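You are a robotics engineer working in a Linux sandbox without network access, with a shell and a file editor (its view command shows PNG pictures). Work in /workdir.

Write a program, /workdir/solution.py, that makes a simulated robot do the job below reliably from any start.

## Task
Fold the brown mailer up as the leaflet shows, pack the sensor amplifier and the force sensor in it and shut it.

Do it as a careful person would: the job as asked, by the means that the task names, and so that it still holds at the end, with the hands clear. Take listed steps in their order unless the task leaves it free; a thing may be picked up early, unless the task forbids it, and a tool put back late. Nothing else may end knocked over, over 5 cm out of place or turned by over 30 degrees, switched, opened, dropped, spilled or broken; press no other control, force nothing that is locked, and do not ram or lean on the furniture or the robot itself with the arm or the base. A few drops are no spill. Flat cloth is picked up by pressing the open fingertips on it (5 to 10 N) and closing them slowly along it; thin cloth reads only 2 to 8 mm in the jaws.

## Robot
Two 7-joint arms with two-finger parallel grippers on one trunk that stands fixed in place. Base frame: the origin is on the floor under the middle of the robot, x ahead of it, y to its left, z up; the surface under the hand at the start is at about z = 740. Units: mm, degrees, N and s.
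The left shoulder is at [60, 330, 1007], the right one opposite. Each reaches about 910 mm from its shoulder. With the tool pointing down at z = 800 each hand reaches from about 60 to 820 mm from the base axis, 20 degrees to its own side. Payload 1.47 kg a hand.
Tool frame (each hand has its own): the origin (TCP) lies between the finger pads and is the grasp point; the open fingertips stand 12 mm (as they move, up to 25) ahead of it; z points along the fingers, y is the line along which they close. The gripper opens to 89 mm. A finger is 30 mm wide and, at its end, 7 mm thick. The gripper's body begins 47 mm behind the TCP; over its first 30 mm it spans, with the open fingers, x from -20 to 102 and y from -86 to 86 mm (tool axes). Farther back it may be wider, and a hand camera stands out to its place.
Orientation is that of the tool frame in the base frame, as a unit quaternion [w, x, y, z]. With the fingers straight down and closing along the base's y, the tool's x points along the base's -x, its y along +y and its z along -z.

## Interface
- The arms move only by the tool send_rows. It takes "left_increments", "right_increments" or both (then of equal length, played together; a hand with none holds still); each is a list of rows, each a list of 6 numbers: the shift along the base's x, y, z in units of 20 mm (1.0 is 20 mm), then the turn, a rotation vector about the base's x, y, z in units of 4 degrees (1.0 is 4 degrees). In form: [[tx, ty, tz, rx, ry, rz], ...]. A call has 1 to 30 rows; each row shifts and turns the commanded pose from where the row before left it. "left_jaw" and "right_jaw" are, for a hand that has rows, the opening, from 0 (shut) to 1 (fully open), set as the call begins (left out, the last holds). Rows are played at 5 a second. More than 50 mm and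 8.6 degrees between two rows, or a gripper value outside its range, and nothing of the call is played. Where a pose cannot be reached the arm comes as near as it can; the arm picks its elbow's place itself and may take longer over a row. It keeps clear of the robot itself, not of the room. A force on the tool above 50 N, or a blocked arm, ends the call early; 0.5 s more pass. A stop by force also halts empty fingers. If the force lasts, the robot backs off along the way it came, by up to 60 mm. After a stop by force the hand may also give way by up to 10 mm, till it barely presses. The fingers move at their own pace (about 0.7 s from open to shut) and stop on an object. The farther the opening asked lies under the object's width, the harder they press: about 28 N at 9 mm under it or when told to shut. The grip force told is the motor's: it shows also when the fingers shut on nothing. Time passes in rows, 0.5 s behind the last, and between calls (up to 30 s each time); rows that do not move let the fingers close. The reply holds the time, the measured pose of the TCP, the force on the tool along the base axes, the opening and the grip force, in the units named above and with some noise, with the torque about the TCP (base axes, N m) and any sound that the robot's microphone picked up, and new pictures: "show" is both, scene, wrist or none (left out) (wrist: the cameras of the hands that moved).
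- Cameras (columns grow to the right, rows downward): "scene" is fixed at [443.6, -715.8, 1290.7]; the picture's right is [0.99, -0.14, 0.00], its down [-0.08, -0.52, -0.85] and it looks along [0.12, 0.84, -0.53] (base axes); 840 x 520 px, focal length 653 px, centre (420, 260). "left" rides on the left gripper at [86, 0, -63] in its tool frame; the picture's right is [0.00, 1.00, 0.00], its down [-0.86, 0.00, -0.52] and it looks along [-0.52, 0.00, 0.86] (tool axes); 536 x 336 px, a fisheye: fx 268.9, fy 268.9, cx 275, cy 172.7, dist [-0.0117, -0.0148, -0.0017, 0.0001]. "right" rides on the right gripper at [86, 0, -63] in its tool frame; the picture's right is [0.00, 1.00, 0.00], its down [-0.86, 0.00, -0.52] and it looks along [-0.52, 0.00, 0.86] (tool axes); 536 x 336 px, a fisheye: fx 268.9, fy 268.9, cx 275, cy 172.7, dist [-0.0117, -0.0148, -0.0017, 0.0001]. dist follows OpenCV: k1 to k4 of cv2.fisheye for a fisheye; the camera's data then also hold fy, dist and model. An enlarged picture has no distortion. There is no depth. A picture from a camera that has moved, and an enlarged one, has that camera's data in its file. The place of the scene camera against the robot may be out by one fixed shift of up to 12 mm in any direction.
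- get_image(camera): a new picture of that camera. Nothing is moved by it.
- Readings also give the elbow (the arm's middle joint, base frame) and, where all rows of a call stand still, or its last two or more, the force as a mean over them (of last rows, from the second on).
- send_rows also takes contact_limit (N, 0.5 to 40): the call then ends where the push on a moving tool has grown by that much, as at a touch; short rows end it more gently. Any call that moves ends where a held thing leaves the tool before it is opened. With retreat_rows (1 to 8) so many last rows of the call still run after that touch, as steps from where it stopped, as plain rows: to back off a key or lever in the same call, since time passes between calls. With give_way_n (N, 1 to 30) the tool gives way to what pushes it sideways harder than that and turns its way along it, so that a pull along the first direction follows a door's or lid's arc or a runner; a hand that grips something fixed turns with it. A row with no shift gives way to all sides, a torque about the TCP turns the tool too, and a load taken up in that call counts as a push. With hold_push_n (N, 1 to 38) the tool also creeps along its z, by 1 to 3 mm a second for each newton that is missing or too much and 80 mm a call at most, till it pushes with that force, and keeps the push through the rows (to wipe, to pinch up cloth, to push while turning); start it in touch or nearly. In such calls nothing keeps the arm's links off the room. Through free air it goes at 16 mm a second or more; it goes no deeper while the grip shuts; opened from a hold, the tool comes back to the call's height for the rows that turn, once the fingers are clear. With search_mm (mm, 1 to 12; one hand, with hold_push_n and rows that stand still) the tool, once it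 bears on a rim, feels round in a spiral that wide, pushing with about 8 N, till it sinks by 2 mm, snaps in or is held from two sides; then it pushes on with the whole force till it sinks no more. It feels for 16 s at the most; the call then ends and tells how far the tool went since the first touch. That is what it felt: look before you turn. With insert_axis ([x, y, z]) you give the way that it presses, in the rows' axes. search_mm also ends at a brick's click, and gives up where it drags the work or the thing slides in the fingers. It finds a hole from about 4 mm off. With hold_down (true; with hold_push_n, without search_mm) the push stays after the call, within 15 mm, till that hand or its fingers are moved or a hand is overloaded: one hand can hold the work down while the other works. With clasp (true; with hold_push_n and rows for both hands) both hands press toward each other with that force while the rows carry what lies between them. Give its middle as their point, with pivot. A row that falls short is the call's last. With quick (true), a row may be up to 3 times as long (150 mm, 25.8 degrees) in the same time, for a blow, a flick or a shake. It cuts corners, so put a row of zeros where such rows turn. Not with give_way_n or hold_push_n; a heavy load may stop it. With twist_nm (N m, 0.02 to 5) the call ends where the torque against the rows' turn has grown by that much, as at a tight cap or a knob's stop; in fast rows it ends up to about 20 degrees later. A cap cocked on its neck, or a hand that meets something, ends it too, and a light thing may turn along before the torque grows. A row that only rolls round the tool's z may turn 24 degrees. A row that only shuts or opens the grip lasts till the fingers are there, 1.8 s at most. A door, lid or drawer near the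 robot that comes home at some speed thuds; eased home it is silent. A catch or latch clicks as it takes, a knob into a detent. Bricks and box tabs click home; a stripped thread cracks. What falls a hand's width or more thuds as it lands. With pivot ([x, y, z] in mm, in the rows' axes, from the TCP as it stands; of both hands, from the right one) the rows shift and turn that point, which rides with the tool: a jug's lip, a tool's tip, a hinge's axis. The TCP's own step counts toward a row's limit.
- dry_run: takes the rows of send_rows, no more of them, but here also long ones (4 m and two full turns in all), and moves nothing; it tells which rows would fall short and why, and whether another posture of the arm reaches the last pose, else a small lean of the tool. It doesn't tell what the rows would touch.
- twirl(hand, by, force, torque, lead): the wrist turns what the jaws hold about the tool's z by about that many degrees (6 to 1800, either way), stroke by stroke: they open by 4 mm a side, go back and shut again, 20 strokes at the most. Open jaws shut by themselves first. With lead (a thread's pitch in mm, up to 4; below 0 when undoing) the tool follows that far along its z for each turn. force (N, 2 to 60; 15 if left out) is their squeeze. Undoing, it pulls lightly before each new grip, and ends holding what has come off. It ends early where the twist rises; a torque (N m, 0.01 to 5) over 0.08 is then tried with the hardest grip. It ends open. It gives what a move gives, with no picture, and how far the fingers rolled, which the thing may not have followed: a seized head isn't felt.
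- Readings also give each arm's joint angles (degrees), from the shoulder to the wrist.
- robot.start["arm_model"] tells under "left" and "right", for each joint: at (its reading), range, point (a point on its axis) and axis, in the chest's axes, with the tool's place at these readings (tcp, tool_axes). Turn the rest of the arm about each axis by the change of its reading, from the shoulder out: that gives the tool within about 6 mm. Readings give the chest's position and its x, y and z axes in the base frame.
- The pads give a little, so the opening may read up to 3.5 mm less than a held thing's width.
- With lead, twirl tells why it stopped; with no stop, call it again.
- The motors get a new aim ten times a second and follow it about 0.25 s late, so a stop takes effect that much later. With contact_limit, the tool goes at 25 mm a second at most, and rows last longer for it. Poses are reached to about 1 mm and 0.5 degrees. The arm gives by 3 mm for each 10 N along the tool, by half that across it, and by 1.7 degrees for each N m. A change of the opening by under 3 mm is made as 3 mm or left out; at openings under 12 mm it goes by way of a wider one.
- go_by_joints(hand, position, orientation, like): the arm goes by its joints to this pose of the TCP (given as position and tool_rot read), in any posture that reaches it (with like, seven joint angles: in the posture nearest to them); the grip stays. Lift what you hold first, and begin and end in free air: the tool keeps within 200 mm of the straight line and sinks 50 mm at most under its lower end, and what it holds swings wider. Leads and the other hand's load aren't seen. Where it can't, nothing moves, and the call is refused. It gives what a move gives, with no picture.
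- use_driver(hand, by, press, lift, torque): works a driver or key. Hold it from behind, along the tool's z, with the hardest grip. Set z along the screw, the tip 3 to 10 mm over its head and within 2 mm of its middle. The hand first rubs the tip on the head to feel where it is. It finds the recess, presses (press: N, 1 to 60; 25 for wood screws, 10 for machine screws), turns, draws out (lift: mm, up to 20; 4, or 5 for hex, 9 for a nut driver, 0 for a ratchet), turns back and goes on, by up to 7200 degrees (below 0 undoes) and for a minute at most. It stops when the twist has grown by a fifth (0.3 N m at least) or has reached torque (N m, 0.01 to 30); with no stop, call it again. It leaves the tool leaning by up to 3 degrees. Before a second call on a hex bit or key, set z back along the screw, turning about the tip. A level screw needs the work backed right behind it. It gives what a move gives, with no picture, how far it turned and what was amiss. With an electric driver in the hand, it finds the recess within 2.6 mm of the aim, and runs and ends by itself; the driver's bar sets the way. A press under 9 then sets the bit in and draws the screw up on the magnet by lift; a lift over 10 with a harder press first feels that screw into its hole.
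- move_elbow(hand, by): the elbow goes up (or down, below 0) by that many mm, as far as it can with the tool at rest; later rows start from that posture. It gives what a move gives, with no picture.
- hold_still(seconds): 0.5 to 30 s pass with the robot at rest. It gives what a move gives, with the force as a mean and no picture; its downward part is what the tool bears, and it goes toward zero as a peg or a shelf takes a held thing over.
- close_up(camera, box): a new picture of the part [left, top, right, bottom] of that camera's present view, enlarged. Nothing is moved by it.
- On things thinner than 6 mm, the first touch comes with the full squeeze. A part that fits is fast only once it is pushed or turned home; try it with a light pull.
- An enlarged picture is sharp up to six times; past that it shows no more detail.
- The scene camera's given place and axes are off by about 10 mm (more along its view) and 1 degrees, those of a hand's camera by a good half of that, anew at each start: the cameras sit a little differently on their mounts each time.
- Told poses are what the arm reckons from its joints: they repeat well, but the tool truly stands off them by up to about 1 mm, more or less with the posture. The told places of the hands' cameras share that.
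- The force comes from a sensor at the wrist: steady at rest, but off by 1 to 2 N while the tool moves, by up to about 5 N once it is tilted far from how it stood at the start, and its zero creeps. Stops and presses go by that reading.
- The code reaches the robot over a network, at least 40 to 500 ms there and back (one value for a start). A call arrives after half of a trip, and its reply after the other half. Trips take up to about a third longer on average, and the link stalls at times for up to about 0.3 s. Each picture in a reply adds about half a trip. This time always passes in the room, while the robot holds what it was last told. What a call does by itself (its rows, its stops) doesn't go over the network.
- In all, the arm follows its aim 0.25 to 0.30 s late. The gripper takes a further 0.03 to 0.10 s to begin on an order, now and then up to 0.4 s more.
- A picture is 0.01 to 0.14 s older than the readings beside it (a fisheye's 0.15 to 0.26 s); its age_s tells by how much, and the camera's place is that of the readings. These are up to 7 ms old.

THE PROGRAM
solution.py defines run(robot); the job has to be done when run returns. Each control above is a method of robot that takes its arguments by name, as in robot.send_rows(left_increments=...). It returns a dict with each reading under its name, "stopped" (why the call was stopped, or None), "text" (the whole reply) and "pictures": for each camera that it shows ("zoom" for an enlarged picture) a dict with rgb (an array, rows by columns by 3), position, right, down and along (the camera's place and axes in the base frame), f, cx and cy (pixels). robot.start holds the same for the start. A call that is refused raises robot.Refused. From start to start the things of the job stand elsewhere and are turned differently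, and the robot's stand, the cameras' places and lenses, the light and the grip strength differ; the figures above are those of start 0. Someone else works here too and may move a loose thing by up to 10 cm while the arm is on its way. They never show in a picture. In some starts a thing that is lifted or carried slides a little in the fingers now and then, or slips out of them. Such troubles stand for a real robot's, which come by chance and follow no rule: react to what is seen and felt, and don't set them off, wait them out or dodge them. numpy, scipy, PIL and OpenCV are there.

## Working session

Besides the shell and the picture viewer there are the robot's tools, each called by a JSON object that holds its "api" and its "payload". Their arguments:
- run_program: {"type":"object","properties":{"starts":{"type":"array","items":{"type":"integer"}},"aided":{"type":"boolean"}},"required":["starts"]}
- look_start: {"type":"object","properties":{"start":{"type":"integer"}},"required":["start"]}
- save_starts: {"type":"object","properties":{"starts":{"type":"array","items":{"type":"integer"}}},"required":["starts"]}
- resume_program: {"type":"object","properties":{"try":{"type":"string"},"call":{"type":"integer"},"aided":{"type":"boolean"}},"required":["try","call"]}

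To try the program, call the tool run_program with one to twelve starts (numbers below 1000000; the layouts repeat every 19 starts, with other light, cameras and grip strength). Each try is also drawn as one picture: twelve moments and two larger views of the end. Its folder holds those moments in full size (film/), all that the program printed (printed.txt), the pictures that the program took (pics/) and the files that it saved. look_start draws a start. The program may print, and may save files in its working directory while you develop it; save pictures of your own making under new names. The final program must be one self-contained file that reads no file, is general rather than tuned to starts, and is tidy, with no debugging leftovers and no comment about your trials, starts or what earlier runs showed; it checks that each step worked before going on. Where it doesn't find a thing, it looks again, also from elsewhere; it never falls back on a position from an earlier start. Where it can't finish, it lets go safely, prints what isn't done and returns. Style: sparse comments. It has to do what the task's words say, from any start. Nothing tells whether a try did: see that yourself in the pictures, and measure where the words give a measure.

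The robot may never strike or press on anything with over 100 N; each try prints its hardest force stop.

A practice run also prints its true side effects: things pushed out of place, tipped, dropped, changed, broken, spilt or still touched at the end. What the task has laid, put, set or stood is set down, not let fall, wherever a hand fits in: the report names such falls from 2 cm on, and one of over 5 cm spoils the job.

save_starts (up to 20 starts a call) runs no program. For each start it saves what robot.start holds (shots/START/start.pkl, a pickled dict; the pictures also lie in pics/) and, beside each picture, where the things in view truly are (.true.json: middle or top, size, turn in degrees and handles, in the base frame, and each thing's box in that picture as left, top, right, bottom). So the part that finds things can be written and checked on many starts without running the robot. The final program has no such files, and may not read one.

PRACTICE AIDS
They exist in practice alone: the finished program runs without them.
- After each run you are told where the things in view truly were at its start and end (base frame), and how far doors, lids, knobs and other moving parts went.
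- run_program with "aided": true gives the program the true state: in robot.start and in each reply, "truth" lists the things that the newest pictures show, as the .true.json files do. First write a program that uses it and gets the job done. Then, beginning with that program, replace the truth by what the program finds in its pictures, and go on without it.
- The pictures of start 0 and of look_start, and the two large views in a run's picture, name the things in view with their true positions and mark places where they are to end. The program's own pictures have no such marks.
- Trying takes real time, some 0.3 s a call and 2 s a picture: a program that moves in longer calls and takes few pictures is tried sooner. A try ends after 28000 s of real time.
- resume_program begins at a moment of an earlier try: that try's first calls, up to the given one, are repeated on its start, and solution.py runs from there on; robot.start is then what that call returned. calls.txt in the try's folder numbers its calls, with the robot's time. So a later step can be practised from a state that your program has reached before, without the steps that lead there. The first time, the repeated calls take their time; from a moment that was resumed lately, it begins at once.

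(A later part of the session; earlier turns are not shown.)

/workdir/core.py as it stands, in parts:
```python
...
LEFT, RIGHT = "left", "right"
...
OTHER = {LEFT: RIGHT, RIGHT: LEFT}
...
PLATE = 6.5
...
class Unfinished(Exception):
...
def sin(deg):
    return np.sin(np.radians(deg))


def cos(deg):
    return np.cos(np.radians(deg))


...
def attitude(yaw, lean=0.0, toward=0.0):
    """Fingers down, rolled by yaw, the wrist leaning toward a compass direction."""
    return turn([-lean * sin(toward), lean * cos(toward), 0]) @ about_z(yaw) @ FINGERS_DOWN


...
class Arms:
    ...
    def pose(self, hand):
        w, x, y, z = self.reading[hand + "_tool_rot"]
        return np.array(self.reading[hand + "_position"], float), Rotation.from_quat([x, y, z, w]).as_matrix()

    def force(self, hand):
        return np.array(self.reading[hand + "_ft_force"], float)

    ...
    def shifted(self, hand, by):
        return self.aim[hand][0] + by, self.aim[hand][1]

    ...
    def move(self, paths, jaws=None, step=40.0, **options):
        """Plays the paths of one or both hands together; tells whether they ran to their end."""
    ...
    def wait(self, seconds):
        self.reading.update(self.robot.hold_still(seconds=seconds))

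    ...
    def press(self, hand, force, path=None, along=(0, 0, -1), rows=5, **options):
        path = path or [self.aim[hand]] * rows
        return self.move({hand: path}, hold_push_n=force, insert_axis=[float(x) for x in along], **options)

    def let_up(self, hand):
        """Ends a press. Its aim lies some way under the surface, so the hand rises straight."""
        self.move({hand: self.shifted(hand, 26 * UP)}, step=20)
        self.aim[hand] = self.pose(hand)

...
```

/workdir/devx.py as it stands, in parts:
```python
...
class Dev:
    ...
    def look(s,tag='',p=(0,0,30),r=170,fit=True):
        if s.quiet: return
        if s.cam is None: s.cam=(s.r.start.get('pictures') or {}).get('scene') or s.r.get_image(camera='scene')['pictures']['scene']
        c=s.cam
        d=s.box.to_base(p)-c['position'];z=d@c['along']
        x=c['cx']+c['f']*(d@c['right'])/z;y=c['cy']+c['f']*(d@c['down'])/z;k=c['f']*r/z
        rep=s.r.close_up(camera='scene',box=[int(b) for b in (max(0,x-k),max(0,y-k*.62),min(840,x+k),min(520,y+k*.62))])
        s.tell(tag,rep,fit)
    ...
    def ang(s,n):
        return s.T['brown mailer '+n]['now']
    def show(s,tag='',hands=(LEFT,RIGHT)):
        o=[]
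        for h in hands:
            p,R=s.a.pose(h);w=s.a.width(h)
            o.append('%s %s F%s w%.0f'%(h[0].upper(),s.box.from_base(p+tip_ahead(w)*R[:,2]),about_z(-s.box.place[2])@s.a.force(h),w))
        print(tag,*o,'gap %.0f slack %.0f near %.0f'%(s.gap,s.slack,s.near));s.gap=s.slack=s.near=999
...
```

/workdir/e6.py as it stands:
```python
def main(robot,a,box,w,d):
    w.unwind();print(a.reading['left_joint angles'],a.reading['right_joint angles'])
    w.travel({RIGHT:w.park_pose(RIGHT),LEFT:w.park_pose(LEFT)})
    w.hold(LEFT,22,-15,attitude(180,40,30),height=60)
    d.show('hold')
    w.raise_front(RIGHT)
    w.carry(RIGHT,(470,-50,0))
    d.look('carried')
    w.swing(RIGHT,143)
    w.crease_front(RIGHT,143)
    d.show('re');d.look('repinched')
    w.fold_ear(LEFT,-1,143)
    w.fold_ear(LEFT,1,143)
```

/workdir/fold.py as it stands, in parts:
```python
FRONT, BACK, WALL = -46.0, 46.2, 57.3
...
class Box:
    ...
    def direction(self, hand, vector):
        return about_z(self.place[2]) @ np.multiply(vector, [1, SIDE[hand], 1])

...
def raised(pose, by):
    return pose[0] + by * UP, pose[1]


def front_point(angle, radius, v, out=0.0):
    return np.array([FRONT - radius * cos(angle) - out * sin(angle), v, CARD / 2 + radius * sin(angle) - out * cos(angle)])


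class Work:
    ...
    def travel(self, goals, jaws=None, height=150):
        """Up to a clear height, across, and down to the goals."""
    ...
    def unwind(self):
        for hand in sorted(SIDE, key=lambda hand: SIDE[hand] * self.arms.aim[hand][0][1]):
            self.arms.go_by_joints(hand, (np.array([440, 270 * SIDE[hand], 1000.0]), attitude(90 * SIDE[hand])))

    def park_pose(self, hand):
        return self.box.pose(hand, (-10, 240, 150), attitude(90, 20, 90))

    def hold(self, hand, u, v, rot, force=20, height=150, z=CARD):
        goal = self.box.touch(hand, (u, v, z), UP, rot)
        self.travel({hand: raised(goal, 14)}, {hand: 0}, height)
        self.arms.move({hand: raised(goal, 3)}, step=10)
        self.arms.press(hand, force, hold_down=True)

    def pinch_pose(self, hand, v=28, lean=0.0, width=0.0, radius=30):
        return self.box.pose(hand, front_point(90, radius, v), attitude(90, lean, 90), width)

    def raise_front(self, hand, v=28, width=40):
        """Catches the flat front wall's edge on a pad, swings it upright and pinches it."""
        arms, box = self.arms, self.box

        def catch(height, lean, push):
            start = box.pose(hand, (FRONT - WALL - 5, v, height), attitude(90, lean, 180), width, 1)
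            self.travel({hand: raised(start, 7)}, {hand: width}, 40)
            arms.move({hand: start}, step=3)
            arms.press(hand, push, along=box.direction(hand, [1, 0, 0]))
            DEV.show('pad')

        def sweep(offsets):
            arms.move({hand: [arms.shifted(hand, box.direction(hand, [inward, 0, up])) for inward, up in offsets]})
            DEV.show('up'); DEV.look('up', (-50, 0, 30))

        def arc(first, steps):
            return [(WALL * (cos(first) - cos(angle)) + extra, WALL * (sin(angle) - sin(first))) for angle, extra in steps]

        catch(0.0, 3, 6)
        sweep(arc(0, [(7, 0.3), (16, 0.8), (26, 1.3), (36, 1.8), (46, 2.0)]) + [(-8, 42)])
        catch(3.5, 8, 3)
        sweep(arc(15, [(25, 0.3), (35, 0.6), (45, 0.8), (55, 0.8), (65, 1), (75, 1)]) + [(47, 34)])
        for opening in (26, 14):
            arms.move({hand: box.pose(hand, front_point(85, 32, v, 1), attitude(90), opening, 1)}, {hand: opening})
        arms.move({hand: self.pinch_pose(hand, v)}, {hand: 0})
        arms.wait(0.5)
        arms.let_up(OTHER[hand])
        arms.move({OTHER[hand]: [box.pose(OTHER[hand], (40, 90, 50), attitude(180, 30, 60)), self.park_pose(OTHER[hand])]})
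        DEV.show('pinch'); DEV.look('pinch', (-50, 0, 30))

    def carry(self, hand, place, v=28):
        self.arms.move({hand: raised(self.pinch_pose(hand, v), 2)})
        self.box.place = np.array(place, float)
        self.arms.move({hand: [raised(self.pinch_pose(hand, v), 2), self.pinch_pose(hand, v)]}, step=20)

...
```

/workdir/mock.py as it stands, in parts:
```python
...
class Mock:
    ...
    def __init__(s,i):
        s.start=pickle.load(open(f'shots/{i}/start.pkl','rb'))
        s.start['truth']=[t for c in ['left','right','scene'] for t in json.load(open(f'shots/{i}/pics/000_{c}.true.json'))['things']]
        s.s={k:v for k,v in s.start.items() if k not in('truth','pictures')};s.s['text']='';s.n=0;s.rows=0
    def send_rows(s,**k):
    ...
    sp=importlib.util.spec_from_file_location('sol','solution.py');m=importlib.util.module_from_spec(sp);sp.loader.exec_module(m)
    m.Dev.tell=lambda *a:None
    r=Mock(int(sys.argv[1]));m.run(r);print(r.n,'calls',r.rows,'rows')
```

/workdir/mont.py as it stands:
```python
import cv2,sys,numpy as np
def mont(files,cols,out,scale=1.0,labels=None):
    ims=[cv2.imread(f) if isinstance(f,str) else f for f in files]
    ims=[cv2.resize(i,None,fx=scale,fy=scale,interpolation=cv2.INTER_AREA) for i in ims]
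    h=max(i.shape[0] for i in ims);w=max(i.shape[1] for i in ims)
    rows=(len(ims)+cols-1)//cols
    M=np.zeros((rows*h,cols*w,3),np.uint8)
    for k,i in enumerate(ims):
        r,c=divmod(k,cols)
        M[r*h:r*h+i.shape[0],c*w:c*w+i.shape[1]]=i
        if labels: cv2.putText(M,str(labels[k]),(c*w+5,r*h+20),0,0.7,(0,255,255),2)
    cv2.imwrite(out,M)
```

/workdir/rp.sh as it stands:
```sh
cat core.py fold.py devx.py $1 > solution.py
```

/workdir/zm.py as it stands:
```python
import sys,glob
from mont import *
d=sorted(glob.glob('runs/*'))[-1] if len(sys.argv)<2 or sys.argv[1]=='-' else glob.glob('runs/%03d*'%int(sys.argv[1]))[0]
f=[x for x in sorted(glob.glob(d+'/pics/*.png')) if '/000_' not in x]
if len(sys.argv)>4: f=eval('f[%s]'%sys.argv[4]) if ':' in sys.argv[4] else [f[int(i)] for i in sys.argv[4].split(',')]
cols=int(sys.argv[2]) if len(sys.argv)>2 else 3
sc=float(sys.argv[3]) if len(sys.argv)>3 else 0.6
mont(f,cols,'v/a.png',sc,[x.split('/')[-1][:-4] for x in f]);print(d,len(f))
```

{"api": "run_program", "payload": {"starts": [11], "aided": true}}

```text
start 11: the program ran to its end; ended at 108 s after 60 calls; force stops 0; side effects: none; picture: runs/017_start11/film.png
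truly, at the start (base frame, mm): brown mailer middle [491.0, -58.0, 741.0], turned -91.0 degrees; sensor amplifier middle [613.0, 186.0, 748.0], turned 150.0 degrees; brown mailer inside top [495.0, -58.0, 742.0], turned -91.0 degrees; force sensor middle [622.0, -273.0, 749.0], turned -30.0 degrees; brown mailer right inner wall middle [488.0, -230.0, 741.0], turned to -0.0 degrees (shut 90.0, open 0.0); brown mailer right wall top middle [489.0, -199.0, 741.0], turned to -0.0 degrees (shut 90.0, open 0.0); brown mailer right back ear middle [563.0, -158.0, 741.0], turned to 0.0 degrees (shut 90.0, open 0.0); holder base middle [578.0, 550.0, 806.0], turned -90.0 degrees; brown mailer right lid wing middle [639.0, -154.0, 741.0], turned to 0.0 degrees (shut 90.0, open 0.0); brown mailer right outer wall middle [489.0, -168.0, 741.0], turned to -0.0 degrees (shut 90.0, open 0.0); brown mailer right front ear middle [416.0, -155.0, 741.0], turned to -0.0 degrees (shut 90.0, open 0.0); brown mailer back wall middle [566.0, -59.0, 741.0], turned to -0.0 degrees (shut 90.0, open 0.0); brown mailer lid middle [640.0, -61.0, 741.0], turned to -0.0 degrees (shut 90.0, open 0.0); brown mailer tuck flap middle [711.0, -62.0, 741.0], turned to -0.0 degrees (shut 90.0, open 0.0); red bridge middle [528.0, 380.0, 745.0], turned -75.0 degrees; brown mailer front wall middle [416.0, -57.0, 741.0], turned to 0.0 degrees (shut 90.0, open 0.0)
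truly, at the end (base frame, mm): brown mailer middle [495.0, -60.0, 741.0], turned -91.0 degrees; sensor amplifier middle [613.0, 186.0, 748.0], turned 150.0 degrees; brown mailer inside top [499.0, -60.0, 742.0], turned -91.0 degrees; force sensor middle [622.0, -273.0, 749.0], turned -30.0 degrees; brown mailer left inner wall middle [498.0, 112.0, 742.0], turned to 0.0 degrees (shut 90.0, open 0.0); brown mailer left wall top middle [497.0, 81.0, 741.0], turned to 1.2 degrees (shut 90.0, open 0.0); brown mailer left outer wall middle [497.0, 50.0, 741.0], turned to -0.0 degrees (shut 90.0, open 0.0); brown mailer right front ear middle [420.0, -157.0, 741.0], turned to 0.0 degrees (shut 90.0, open 0.0); brown mailer front wall middle [420.0, -59.0, 741.0], turned to 0.1 degrees (shut 90.0, open 0.0); brown mailer right outer wall middle [493.0, -170.0, 741.0], turned to 0.0 degrees (shut 90.0, open 0.0); brown mailer left back ear middle [570.0, 37.0, 741.0], turned to 0.0 degrees (shut 90.0, open 0.0); brown mailer right wall top middle [493.0, -201.0, 741.0], turned to -0.0 degrees (shut 90.0, open 0.0); brown mailer left front ear middle [423.0, 39.0, 741.0], turned to 0.0 degrees (shut 90.0, open 0.0); brown mailer right inner wall middle [492.0, -232.0, 741.0], turned to -0.0 degrees (shut 90.0, open 0.0); brown mailer right back ear middle [566.0, -160.0, 741.0], turned to 0.0 degrees (shut 90.0, open 0.0); brown mailer back wall middle [570.0, -61.0, 741.0], turned to 0.0 degrees (shut 90.0, open 0.0)
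truly, parts that move: brown mailer right inner wall turns from 90 (shut) to 0 (open) degrees: -0 at the start, -0 to -0 on the way, -0 at the end; brown mailer right wall top turns from 90 (shut) to 0 (open) degrees: -0 at the start, -0 to -0 on the way, -0 at the end; brown mailer right back ear turns from 90 (shut) to 0 (open) degrees: 0 at the start, 0 to 0 on the way, 0 at the end; brown mailer right lid wing turns from 90 (shut) to 0 (open) degrees: 0 at the start, 0 to 0 on the way, 0 at the end; brown mailer right outer wall turns from 90 (shut) to 0 (open) degrees: -0 at the start, -0 to -0 on the way, 0 at the end; brown mailer right front ear turns from 90 (shut) to 0 (open) degrees: -0 at the start, -0 to -0 on the way, 0 at the end; brown mailer back wall turns from 90 (shut) to 0 (open) degrees: -0 at the start, -0 to 0.1 on the way, 0 at the end; brown mailer lid turns from 90 (shut) to 0 (open) degrees: -0 at the start, -0.4 to -0 on the way, -0 at the end
[18.3, -17.7, -8.3, 129.3, -2.9, 68.3, -78.6] [20.7, -17.8, -10.4, 129.2, -3.5, 68.4, -77.9]
hold L [ 23.5 -16.2  10.1] F[-4.3  4.6 19. ] w0 R [  -9.8 -244.   161.9] F[ 0.4  0.  -0.2] w89 gap 999 slack 26 near 440
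pad L [ 24.9 -16.7  10. ] F[-2.5  3.3 19.3] w0 R [-80.4 -28.3   1.1] F[-4.4 -0.7  2.2] w40 gap 58 slack 269 near 388
up L [ 25.  -16.8  10.1] F[-2.1  3.1 19.1] w0 R [-85.9 -28.   43.3] F[-0.   0.1  0.2] w40 gap 36 slack 281 near 389
up |  | d [ 2.9 -1.9  0. ] 
pad L [ 22.2 -15.   10. ] F[-2.   2.8 19.3] w0 R [-81.4 -27.9   6.5] F[-0.2  0.2  0.4] w40 gap 60 slack 302 near 367
up L [ 22.2 -15.1  10.1] F[-2.   3.  19.5] w0 R [-34.5 -27.7  40.5] F[0.1 0.3 0.2] w40 gap 24 slack 279 near 378
up |  | d [0. 0. 0.] 
pinch L [-10.7 240.4 150.2] F[-0.1 -0.1 -0.3] w0 R [-45.9 -28.   30.8] F[ 0.  -0.2  0.2] w0 gap 24 slack 25 near 448
pinch |  | d [-1.   0.4  0.1] 
carried |  | d [23.  -9.6 -0.8] 
hold L [173.6  99.1  11.4] F[-6.8  2.9 20.1] w0 R [-69.  -19.1  31.2] F[ 0.2 -0.2  0.2] w0 gap 999 slack 79 near 424
swing L [174.2  98.6  11.4] F[-5.6  2.2 19.7] w0 R [129.2 -28.   84.8] F[ 0.1 -0.2 -0.4] w0 gap 19 slack 9 near 452
swing |  | d [ 1.7  0.1 -0.2] 
down L [176.7 160.1  89.7] F[ 0.1  0.2 -0.4] w0 R [-45.1 -28.5  30.4] F[ 0.3 -0.1  0.2] w0 gap 29 slack 24 near 447
down |  | d [ 1.  -0.4 -0.1] 
front L [ 16.9 124.1  11.7] F[-7.8  3.7 25.7] w0 R [ 0.7 20.2 32.5] F[ 0.2 -0.1  0.5] w20 gap 16 slack 84 near 424
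front | Ltop 2 | d [ 1.2 -0.8 -0.1] 
front rest | Ltop 2 | d [-0.  -0.2  0. ] 
re L [ 12.6 125.9  24.4] F[ 0.1  0.1 -0.2] w0 R [-46.1 -45.4  36.8] F[ 0.6 -0.4 -0.4] w0 gap 18 slack 223 near 425
repinched |  | d [-0.2  1.   0.1] 
ear L [-16.5  58.4  20.1] F[ 0.2  0.3 -0.3] w0 R [-45.8 -46.2  36.9] F[ 0.7 -0.3 -0.4] w0 gap 63 slack 265 near 433
ear |  | d [0. 0. 0.] 
ear rest |  | d [0. 0. 0.] 
ear L [18.1 57.9 18.7] F[ 0.2  0.1 -0.3] w0 R [-45.8 -46.2  36.9] F[ 0.7 -0.3 -0.5] w0 gap 73 slack 194 near 477
ear |  | d [0. 0. 0.] 
ear rest |  | d [0. 0. 0.]
```

```bash
cd /workdir && cat > e7.py <<'EOF'
def main(robot,a,box,w,d):
    w.unwind()
    w.travel({RIGHT:w.park_pose(RIGHT),LEFT:w.park_pose(LEFT)})
    w.hold(LEFT,22,-15,attitude(180,30,30),height=60)
    d.look('hold');hand=RIGHT
    d.quiet=False
    import io,contextlib
    def angle():
        with contextlib.redirect_stdout(io.StringIO()): d.look('',(-50,0,30),100)
        return d.ang('front wall')
    for rep in range(3):
      for name,width,lean,z,push,extra,finger in (('A',40,3,0,6,.3,1),('B',40,3,0,3,.3,1),('C',70,2,0,3,.3,1),('D',70,2,-1,3,.6,1),('E',0,0,0,3,.3,0),('F',0,0,-.7,5,.3,0),('G',40,6,0,3,.3,1),('H',70,2,0,1.5,.5,1)):
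        start = box.pose(hand, (FRONT - WALL - 4-(6.5 if not finger else 0), 28, z), attitude(90, lean, 180), width, finger)
        w.travel({hand: raised(start, 6)}, {hand: width}, 10)
        a.move({hand: start}, step=3)
        f0=a.force(hand)
        a.press(hand, push, along=box.direction(hand, [1, 0, 0]),rows=7 if push>2 else 12)
        f1=a.force(hand);p1=a.pose(hand)[0]
        a.move({hand: [a.shifted(hand, box.direction(hand, [0.8+extra, 0, 9]))]})
        f2=a.force(hand);p2=a.pose(hand)[0];b0=box.place.copy()
        up=angle()
        a.move({hand:a.shifted(hand,box.direction(hand,[-8,0,0]))})
        print(name,'fz %.1f'%f0[2],f1[[0,2]],f2[[0,2]],(p2-p1)[[0,2]],'up %.1f'%up,'shift %.1f'%(box.place-b0)[0],'rest %.1f'%angle() if up>5 else '')
      a.let_up(LEFT);w.hold(LEFT,22,-15,attitude(180,30,30),height=20);angle()
EOF
sh rp.sh e7.py && python3 - <<'EOF'
s=open('/workdir/mock.py').read()
s=s.replace("m.Dev.tell=lambda *a:None","m.Dev.tell=lambda *a:None;m.Dev.ang=lambda *a:0.")
open('/workdir/mock.py','w').write(s)
EOF
python3 mock.py 11 | tail -1
```

```text
136 calls 420 rows
```

{"api": "run_program", "payload": {"starts": [1], "aided": true}}

```text
start 1: the program ran to its end; ended at 195 s after 185 calls; force stops 0; side effects: mailer is still touched; picture: runs/018_start1/film.png
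truly, at the start (base frame, mm): brown mailer middle [486.0, -100.0, 741.0], turned -88.0 degrees; sensor amplifier middle [630.0, 66.0, 748.0], turned -7.0 degrees; brown mailer inside top [490.0, -100.0, 742.0], turned -88.0 degrees; force sensor middle [676.0, -336.0, 749.0], turned 129.0 degrees; brown mailer left inner wall middle [481.0, 71.0, 741.0], turned to -0.0 degrees (shut 90.0, open 0.0); brown mailer left wall top middle [482.0, 41.0, 741.0], turned to -0.0 degrees (shut 90.0, open 0.0); brown mailer left outer wall middle [483.0, 10.0, 741.0], turned to -0.0 degrees (shut 90.0, open 0.0); brown mailer left front ear middle [410.0, -4.0, 741.0], turned to -0.0 degrees (shut 90.0, open 0.0); red bridge middle [478.0, 280.0, 745.0], turned -75.0 degrees; brown mailer right front ear middle [416.0, -201.0, 741.0], turned to -0.0 degrees (shut 90.0, open 0.0); end cap middle [573.0, 250.0, 747.0], turned -90.0 degrees; brown mailer left back ear middle [556.0, 0.0, 741.0], turned to 0.0 degrees (shut 90.0, open 0.0); brown mailer right inner wall middle [491.0, -272.0, 741.0], turned to -0.0 degrees (shut 90.0, open 0.0); brown mailer right wall top middle [490.0, -242.0, 741.0], turned to -0.0 degrees (shut 90.0, open 0.0); brown mailer right outer wall middle [489.0, -210.0, 741.0], turned to -0.0 degrees (shut 90.0, open 0.0); end cap middle [573.0, 305.0, 747.0], turned -90.0 degrees
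truly, at the end (base frame, mm): brown mailer middle [495.0, -108.0, 741.0], turned -88.0 degrees; sensor amplifier middle [630.0, 66.0, 748.0], turned -7.0 degrees; brown mailer inside top [499.0, -108.0, 742.0], turned -88.0 degrees; force sensor middle [676.0, -336.0, 749.0], turned 129.0 degrees; brown mailer front wall middle [420.0, -111.0, 741.0], turned to 0.0 degrees (shut 90.0, open 0.0); brown mailer back wall middle [570.0, -105.0, 741.0], turned to 0.1 degrees (shut 90.0, open 0.0); brown mailer right front ear middle [426.0, -209.0, 741.0], turned to 0.0 degrees (shut 90.0, open 0.0); brown mailer right back ear middle [572.0, -203.0, 741.0], turned to 0.1 degrees (shut 90.0, open 0.0); brown mailer right outer wall middle [499.0, -218.0, 741.0], turned to 0.0 degrees (shut 90.0, open 0.0); brown mailer lid middle [644.0, -102.0, 741.0], turned to -0.0 degrees (shut 90.0, open 0.0); brown mailer left back ear middle [564.0, -7.0, 741.0], turned to 0.1 degrees (shut 90.0, open 0.0); brown mailer left front ear middle [418.0, -13.0, 741.0], turned to 0.0 degrees (shut 90.0, open 0.0); brown mailer left outer wall middle [490.0, 2.0, 741.0], turned to 0.0 degrees (shut 90.0, open 0.0); brown mailer right wall top middle [500.0, -249.0, 741.0], turned to -0.0 degrees (shut 90.0, open 0.0); brown mailer right lid wing middle [648.0, -196.0, 741.0], turned to 0.0 degrees (shut 90.0, open 0.0); brown mailer left lid wing middle [640.0, -8.0, 741.0], turned to -0.0 degrees (shut 90.0, open 0.0)
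truly, parts that move: brown mailer left inner wall turns from 90 (shut) to 0 (open) degrees: -0 at the start, -0 to -0 on the way, -0 at the end; brown mailer left wall top turns from 90 (shut) to 0 (open) degrees: -0 at the start, -0 to -0 on the way, -0 at the end; brown mailer left outer wall turns from 90 (shut) to 0 (open) degrees: -0 at the start, -0 to -0 on the way, 0 at the end; brown mailer left front ear turns from 90 (shut) to 0 (open) degrees: -0 at the start, -0 to -0 on the way, 0 at the end; brown mailer right front ear turns from 90 (shut) to 0 (open) degrees: -0 at the start, -0 to -0 on the way, 0 at the end; brown mailer left back ear turns from 90 (shut) to 0 (open) degrees: 0 at the start, 0 to 0.1 on the way, 0.1 at the end; brown mailer right inner wall turns from 90 (shut) to 0 (open) degrees: -0 at the start, -0 to -0 on the way, -0 at the end; brown mailer right wall top turns from 90 (shut) to 0 (open) degrees: -0 at the start, -0 to -0 on the way, -0 at the end
hold |  | d [ 2.  -1.7 -0. ] 
A fz 0.3 [-5.3  2.5] [-5.1 -0.7] [1.3 7.3] up 7.4 shift 1.8 rest -0.0
B fz 0.3 [-3.   0.4] [-3.  -0.7] [0.5 8.3] up 8.0 shift 0.2 rest -0.0
C fz 0.4 [-3.   1.2] [-3.1 -0.5] [0.4 8. ] up 7.9 shift -0.0 rest -0.0
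D fz 2.1 [-2.3  3.9] [0.  0.4] [3.1 8.6] up -0.0 shift 0.2 
E fz 0.2 [-4.4  2.1] [-3.3 -0.7] [0.4 8.1] up 8.1 shift 0.0 rest -0.0
F fz 2.4 [-4.5  5. ] [-3.9 -0.3] [0.6 6.3] up 6.2 shift 0.0 rest 0.1
G fz 2.5 [-1.6  3.3] [0.  0.2] [2.3 9.2] up 0.1 shift 0.0 
H fz 0.0 [-1.8  0. ] [-2.8 -0.9] [0.9 8.3] up 8.6 shift 0.0 rest -0.0
A fz 1.5 [-4.9  2.5] [-4.1 -0.4] [1.1 6.6] up 6.6 shift 1.0 rest 0.1
B fz 0.7 [-3.1  3.3] [-2.7 -0.9] [0.8 8. ] up 7.9 shift 0.0 rest -0.0
C fz 0.8 [-2.6  2. ] [-3.  -0.4] [0.3 8. ] up 7.8 shift -0.0 rest -0.0
D fz 1.7 [-1.9  3.5] [ 0.  -0.2] [3.2 9. ] up 1.2 shift 0.0 
E fz 1.3 [-3.6  1.6] [-3.1 -0.8] [0.9 8.1] up 8.7 shift 0.2 rest -0.0
F fz 0.3 [-4.3  2.2] [-3.9 -0.1] [0.8 7.6] up 7.6 shift 0.0 rest -0.0
G fz 2.0 [-1.7  3.2] [-0.4  0.1] [2.2 8.8] up -0.0 shift 0.2 
H fz 0.6 [-2.1  0.2] [-2.8 -0.7] [1.1 8.2] up 8.0 shift 0.2 rest -0.0
A fz 0.7 [-4.6  2.4] [-4.  -0.7] [1.3 7.4] up 7.2 shift 2.0 rest 0.1
B fz 0.1 [-3.   1.2] [-3.1 -0.6] [0.6 7.6] up 7.5 shift 0.0 rest -0.0
C fz -0.1 [-2.9  1.4] [-3.1 -0.8] [0.8 8.7] up 8.5 shift 0.0 rest -0.0
D fz 2.0 [-2.4  4.4] [-2.6 -0.4] [1.1 7.7] up 7.0 shift 0.4 rest 0.1
E fz 0.3 [-3.1 -0.2] [-2.7 -0.8] [0.7 8.8] up 8.6 shift 0.2 rest -0.0
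F fz 0.8 [-5.1  4.7] [-3.7 -0.6] [0.5 7. ] up 7.0 shift 0.0 rest 0.1
G fz 1.2 [-1.9  2.7] [ 0.  -0.5] [1.9 8.4] up 0.2 shift 0.0 
H fz 0.1 [-2.5  0.4] [-2.4 -1. ] [0.5 8.4] up 7.9 shift -0.0 rest -0.0
```

```bash
cd /workdir
python3 - <<'EOF'
s=open('fold.py').read()
i=s.index('    def raise_front');j=s.index('    def carry')
s=s[:i]+'''    def raise_front(self, hand, v=28, width=40):
        """Catches the flat front wall by its edge, swings it upright and pinches it."""
        arms, box = self.arms, self.box

        def catch(start, jaw):
            self.travel({hand: raised(start, 6)}, {hand: jaw}, 30)
            arms.move({hand: start}, step=3)
            arms.press(hand, 3, along=box.direction(hand, [1, 0, 0]), rows=8)
            DEV.show('pad')

        def sweep(first, angles, then):
            arc = [(WALL * (cos(first) - cos(angle)) + min(1.0, 0.04 * (angle - first)), WALL * (sin(angle) - sin(first))) for angle in angles]
            arms.move({hand: [arms.shifted(hand, box.direction(hand, [inward, 0, up])) for inward, up in arc + then]})
            DEV.show('up'); DEV.look('up', (-50, 0, 30))

        for height in (0.2, -0.3, 0.6, 0.0, -0.7, 0.3):
            catch(box.pose(hand, (FRONT - WALL - PLATE - 4, v, height), attitude(90)), 0)
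            sweep(0, (8, 18, 28, 38), [(-8, 36)])
            catch(box.pose(hand, (FRONT - WALL - 4, v, 3.5), attitude(90, 8, 180), width, 1), width)
            sweep(13, (24, 35, 45, 55, 65, 75), [(48, 35)])
            arms.wait(0.5)
            if arms.force(hand) @ box.direction(hand, [-1, 0, 0]) > 0.8:
                break
        else:
            raise Unfinished("the front wall would not come up")
        for opening in (26, 14):
            arms.move({hand: box.pose(hand, front_point(85, 32, v, 1), attitude(90), opening, 1)}, {hand: opening})
        arms.move({hand: self.pinch_pose(hand, v)}, {hand: 0})
        arms.wait(0.5)
        arms.let_up(OTHER[hand])
        arms.move({OTHER[hand]: [box.pose(OTHER[hand], (40, 90, 50), attitude(180, 30, 60)), self.park_pose(OTHER[hand])]})
        DEV.show('pinch'); DEV.look('pinch', (-50, 0, 30))

'''+s[j:]
open('fold.py','w').write(s)
s=open('mock.py').read()
s=s.replace("s.s['text']='';","s.s['text']='';s.s['right_ft_force']=s.s['left_ft_force']=[-1,0,0];")
open('mock.py','w').write(s)
EOF
sed -i 's/attitude(180,40,30)/attitude(180,30,30)/' e6.py; sh rp.sh e6.py && python3 mock.py 11 | cut -c1-150 | sed -n 4,7p
```

```text
up L [ 22.  -15.   12.1] F[-1. -0.  0.] w0 R [-121.8  -28.    36.2] F[-1. -0.  0.] w0 gap 67 slack 302 near 369
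pad L [ 22.  -15.   12.1] F[-1. -0.  0.] w0 R [-87.5 -28.    6.3] F[-1. -0.  0.] w40 gap 58 slack 319 near 365
up L [ 22.  -15.   12.1] F[-1. -0.  0.] w0 R [-39.5 -28.   41.3] F[-1. -0.  0.] w40 gap 12 slack 284 near 369
pinch L [-10. 240. 150.] F[-1. -0.  0.] w0 R [-46.  -28.   30.9] F[-1. -0.  0.] w0 gap 7 slack 49 near 445
```

{"api": "run_program", "payload": {"starts": [11], "aided": true}}

```text
start 11: the program ran to its end; ended at 161 s after 94 calls; force stops 0; side effects: mailer front is still touched; picture: runs/019_start11/film.png
truly, at the start (base frame, mm): brown mailer middle [491.0, -58.0, 741.0], turned -91.0 degrees; sensor amplifier middle [613.0, 186.0, 748.0], turned 150.0 degrees; brown mailer inside top [495.0, -58.0, 742.0], turned -91.0 degrees; force sensor middle [622.0, -273.0, 749.0], turned -30.0 degrees; brown mailer right inner wall middle [488.0, -230.0, 741.0], turned to -0.0 degrees (shut 90.0, open 0.0); brown mailer right wall top middle [489.0, -199.0, 741.0], turned to -0.0 degrees (shut 90.0, open 0.0); brown mailer right back ear middle [563.0, -158.0, 741.0], turned to 0.0 degrees (shut 90.0, open 0.0); holder base middle [578.0, 550.0, 806.0], turned -90.0 degrees; brown mailer right lid wing middle [639.0, -154.0, 741.0], turned to 0.0 degrees (shut 90.0, open 0.0); brown mailer right outer wall middle [489.0, -168.0, 741.0], turned to -0.0 degrees (shut 90.0, open 0.0); brown mailer right front ear middle [416.0, -155.0, 741.0], turned to -0.0 degrees (shut 90.0, open 0.0); brown mailer back wall middle [566.0, -59.0, 741.0], turned to -0.0 degrees (shut 90.0, open 0.0); brown mailer lid middle [640.0, -61.0, 741.0], turned to -0.0 degrees (shut 90.0, open 0.0); brown mailer tuck flap middle [711.0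, -62.0, 741.0], turned to -0.0 degrees (shut 90.0, open 0.0); red bridge middle [528.0, 380.0, 745.0], turned -75.0 degrees; brown mailer front wall middle [416.0, -57.0, 741.0], turned to 0.0 degrees (shut 90.0, open 0.0)
truly, at the end (base frame, mm): brown mailer middle [477.0, -50.0, 741.0], turned -89.0 degrees; sensor amplifier middle [613.0, 186.0, 748.0], turned 150.0 degrees; brown mailer inside top [481.0, -50.0, 742.0], turned -89.0 degrees; force sensor middle [622.0, -273.0, 749.0], turned -30.0 degrees; brown mailer left inner wall middle [474.0, 121.0, 742.0], turned to -0.0 degrees (shut 90.0, open 0.0); brown mailer left wall top middle [474.0, 91.0, 741.0], turned to 1.2 degrees (shut 90.0, open 0.0); brown mailer right front ear middle [433.0, -149.0, 768.0], turned to -0.1 degrees (shut 90.0, open 0.0); brown mailer front wall middle [431.0, -51.0, 770.0], turned to 89.9 degrees (shut 90.0, open 0.0); brown mailer left outer wall middle [475.0, 60.0, 741.0], turned to 0.0 degrees (shut 90.0, open 0.0); brown mailer left back ear middle [510.0, 34.0, 772.0], turned to 73.2 degrees (shut 90.0, open 0.0); brown mailer right outer wall middle [479.0, -160.0, 741.0], turned to 0.1 degrees (shut 90.0, open 0.0); brown mailer left front ear middle [449.0, 31.0, 768.0], turned to 79.2 degrees (shut 90.0, open 0.0); brown mailer left lid wing middle [548.0, 45.0, 841.0], turned to 1.1 degrees (shut 90.0, open 0.0); brown mailer right back ear middle [532.0, -148.0, 767.0], turned to 0.1 degrees (shut 90.0, open 0.0); brown mailer right wall top middle [480.0, -192.0, 741.0], turned to -0.0 degrees (shut 90.0, open 0.0); brown mailer back wall middle [531.0, -49.0, 769.0], turned to 75.1 degrees (shut 90.0, open 0.0)
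truly, parts that move: brown mailer right inner wall turns from 90 (shut) to 0 (open) degrees: -0 at the start, -0 to -0 on the way, -0 at the end; brown mailer right wall top turns from 90 (shut) to 0 (open) degrees: -0 at the start, -0 to -0 on the way, -0 at the end; brown mailer right back ear turns from 90 (shut) to 0 (open) degrees: 0 at the start, 0 to 0.1 on the way, 0.1 at the end; brown mailer right lid wing turns from 90 (shut) to 0 (open) degrees: 0 at the start, 0 to 0.1 on the way, 0.1 at the end; brown mailer right outer wall turns from 90 (shut) to 0 (open) degrees: -0 at the start, -2.2 to 0.7 on the way, 0.1 at the end; brown mailer right front ear turns from 90 (shut) to 0 (open) degrees: -0 at the start, -0.1 to -0 on the way, -0.1 at the end; brown mailer back wall turns from 90 (shut) to 0 (open) degrees: -0 at the start, -0 to 89.6 on the way, 75.1 at the end; brown mailer lid turns from 90 (shut) to 0 (open) degrees: -0 at the start, -0.8 to -0 on the way, -0.2 at the end
  0.4] F[-2.6  0.6  0.1] w0 gap 8 slack 274 near 380
up L [ 23.1 -16.1   7.9] F[-1.2  1.9 18.8] w0 R [-115.8  -28.    36.5] F[ 0.3 -0.1  0.2] w0 gap 62 slack 297 near 377
up |  | d [-0.  -0.4  0.1] 
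pad L [ 23.1 -15.7   7.9] F[-1.   1.6 18.7] w0 R [-76.8 -27.8   6.4] F[0.1 0.  0.4] w40 gap 52 slack 314 near 368
up L [ 23.1 -15.7   7.9] F[-1.1  1.8 18.9] w0 R [-28.3 -28.   41.4] F[0.1 0.2 0.6] w40 gap 6 slack 274 near 383
up |  | d [0. 0. 0.] 
pad L [ 23.2 -15.8   7.9] F[-0.7  1.5 18.6] w0 R [-109.8  -27.8   -0.2] F[-2.5  0.6  0.7] w0 gap 8 slack 274 near 380
up L [ 23.3 -15.8   7.8] F[-0.7  1.1 19.3] w0 R [-115.7  -28.1   35.8] F[ 0.2 -0.1  0.1] w0 gap 62 slack 297 near 377
up | front 6 | d [-0.  -0.2  0. ] 
pad L [ 23.3 -15.3   7.7] F[-0.6  1.2 19.5] w0 R [-82.6 -28.2   5.7] F[-3.3 -0.5  0.6] w40 gap 52 slack 314 near 368
up L [ 24.7 -15.4   7.7] F[ 0.9  0.7 19. ] w0 R [-33.4 -27.8  41.6] F[-1.5 -0.1  0.8] w40 gap 10 slack 278 near 378
up | front 78 | d [ 2.  -0.   0.5] 
pinch L [-10.2 239.6 150.2] F[ 0.1 -0.2 -0.1] w0 R [-44.8 -27.6  33.2] F[-0.6 -0.1  4.2] w2 gap 7 slack 47 near 450
pinch | front 90 | d [ 1.2  0.4 -0.4] 
carried | front 90 | d [1.  0.8 0. ] 
hold L [173.7  98.9  11.1] F[-7.8  3.9 20.1] w0 R [-46.9 -27.8  33.2] F[ 0.8 -0.2  3.5] w2 gap 999 slack 107 near 424
swing L [176.8  98.8  11.1] F[-2.6  1.6 19.4] w0 R [130.8 -28.5  88.7] F[ 1.8 -0.9  4.8] w2 gap 18 slack 24 near 431
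swing | Louter -2 Router -2 front -32 | d [104.3  -0.8   0.2] tilt 142
down L [177.2 159.5  89.4] F[ 0.3  0.2 -0.4] w0 R [-45.5 -27.5  33.1] F[-0.1 -1.   5. ] w2 gap 29 slack 39 near 425
down | back 70 front 90 | d [ 1.   0.4 -0. ] 
front L [ 18.4 123.8  11.9] F[-6.2  3.2 26. ] w0 R [ 0.7 20.  33.2] F[-0.6  0.4  2.2] w20 gap 16 slack 110 near 402
front | Ltop 2 back 70 front 137 | d [ 5.2 -1.2  1.1] 
front rest | Ltop 2 back 70 front 80 | d [0. 0. 0.] 
re L [ 12.1 126.3  24.3] F[ 0.3 -0.3 -0.2] w0 R [-46.2 -44.7  37.2] F[ 0.9 -0.2  2.5] w2 gap 16 slack 232 near 406
repinched | back 70 front 90 | d [0. 0. 0.] 
ear L [-16.5  57.8  20. ] F[ 0.6  0.1 -0.4] w0 R [-46.2 -45.1  37.2] F[ 0.6 -1.   3.2] w2 gap 61 slack 293 near 402
ear | Lfe 141 back 70 front 90 | d [-0.2 -0.6  0.1] 
ear rest | Lfe 79 back 70 front 90 | d [-0.   0.2 -0. ] 
ear L [20.3 61.  19.3] F[0.4 5.3 0.7] w0 R [-44.8 -47.2  37. ] F[-0.1 -4.4  3.3] w2 gap 72 slack 224 near 447
ear | Lbe 130 Lfe 79 Lwing 2 back 86 front 90 | d [ 2.2 -3.6 -1.2] 
ear rest | Lbe 73 Lfe 79 back 75 front 90 | d [-2.   3.6  1.1]
```

```bash
cd /workdir && grep -v '^up L' runs/019_start11/printed.txt | sed 's/L \[.*w0 R/R/; s/gap.*//' | head -22; python3 zm.py 19 3 0.55 -9:
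```

```text
[20.1, -17.8, -9.8, 129.3, -3.5, 68.3, -77.9] [21.1, -17.9, -11.0, 129.3, -3.4, 68.4, -78.2]
hold R [ -10.1 -244.2  161.7] F[ 0.5  0.  -0.2] w89 
pad R [-107.8  -27.9   -0.2] F[-2.6  0.6  0.4] w0 
up |  | d [ 2.1 -1.9 -0.1] 
pad R [-77.6 -28.4   6.8] F[-0.   0.2  0.3] w40 
up |  | d [ 0.6 -0.   0. ] 
pad R [-110.2  -27.5   -0.2] F[-2.3  0.2  3.2] w0 
up |  | d [0. 0. 0.] 
pad R [-76.9 -27.7   6.5] F[0.1 0.1 0.5] w40 
up |  | d [ 0.2 -0.   0.1] 
pad R [-109.9  -27.8    0.4] F[-2.6  0.6  0.1] w0 
up |  | d [-0.  -0.4  0.1] 
pad R [-76.8 -27.8   6.4] F[0.1 0.  0.4] w40 
up |  | d [0. 0. 0.] 
pad R [-109.8  -27.8   -0.2] F[-2.5  0.6  0.7] w0 
up | front 6 | d [-0.  -0.2  0. ] 
pad R [-82.6 -28.2   5.7] F[-3.3 -0.5  0.6] w40 
up | front 78 | d [ 2.  -0.   0.5] 
pinch R [-44.8 -27.6  33.2] F[-0.6 -0.1  4.2] w2 
pinch | front 90 | d [ 1.2  0.4 -0.4] 
carried | front 90 | d [1.  0.8 0. ] 
hold R [-46.9 -27.8  33.2] F[ 0.8 -0.2  3.5] w2 
runs/019_start11 9
```

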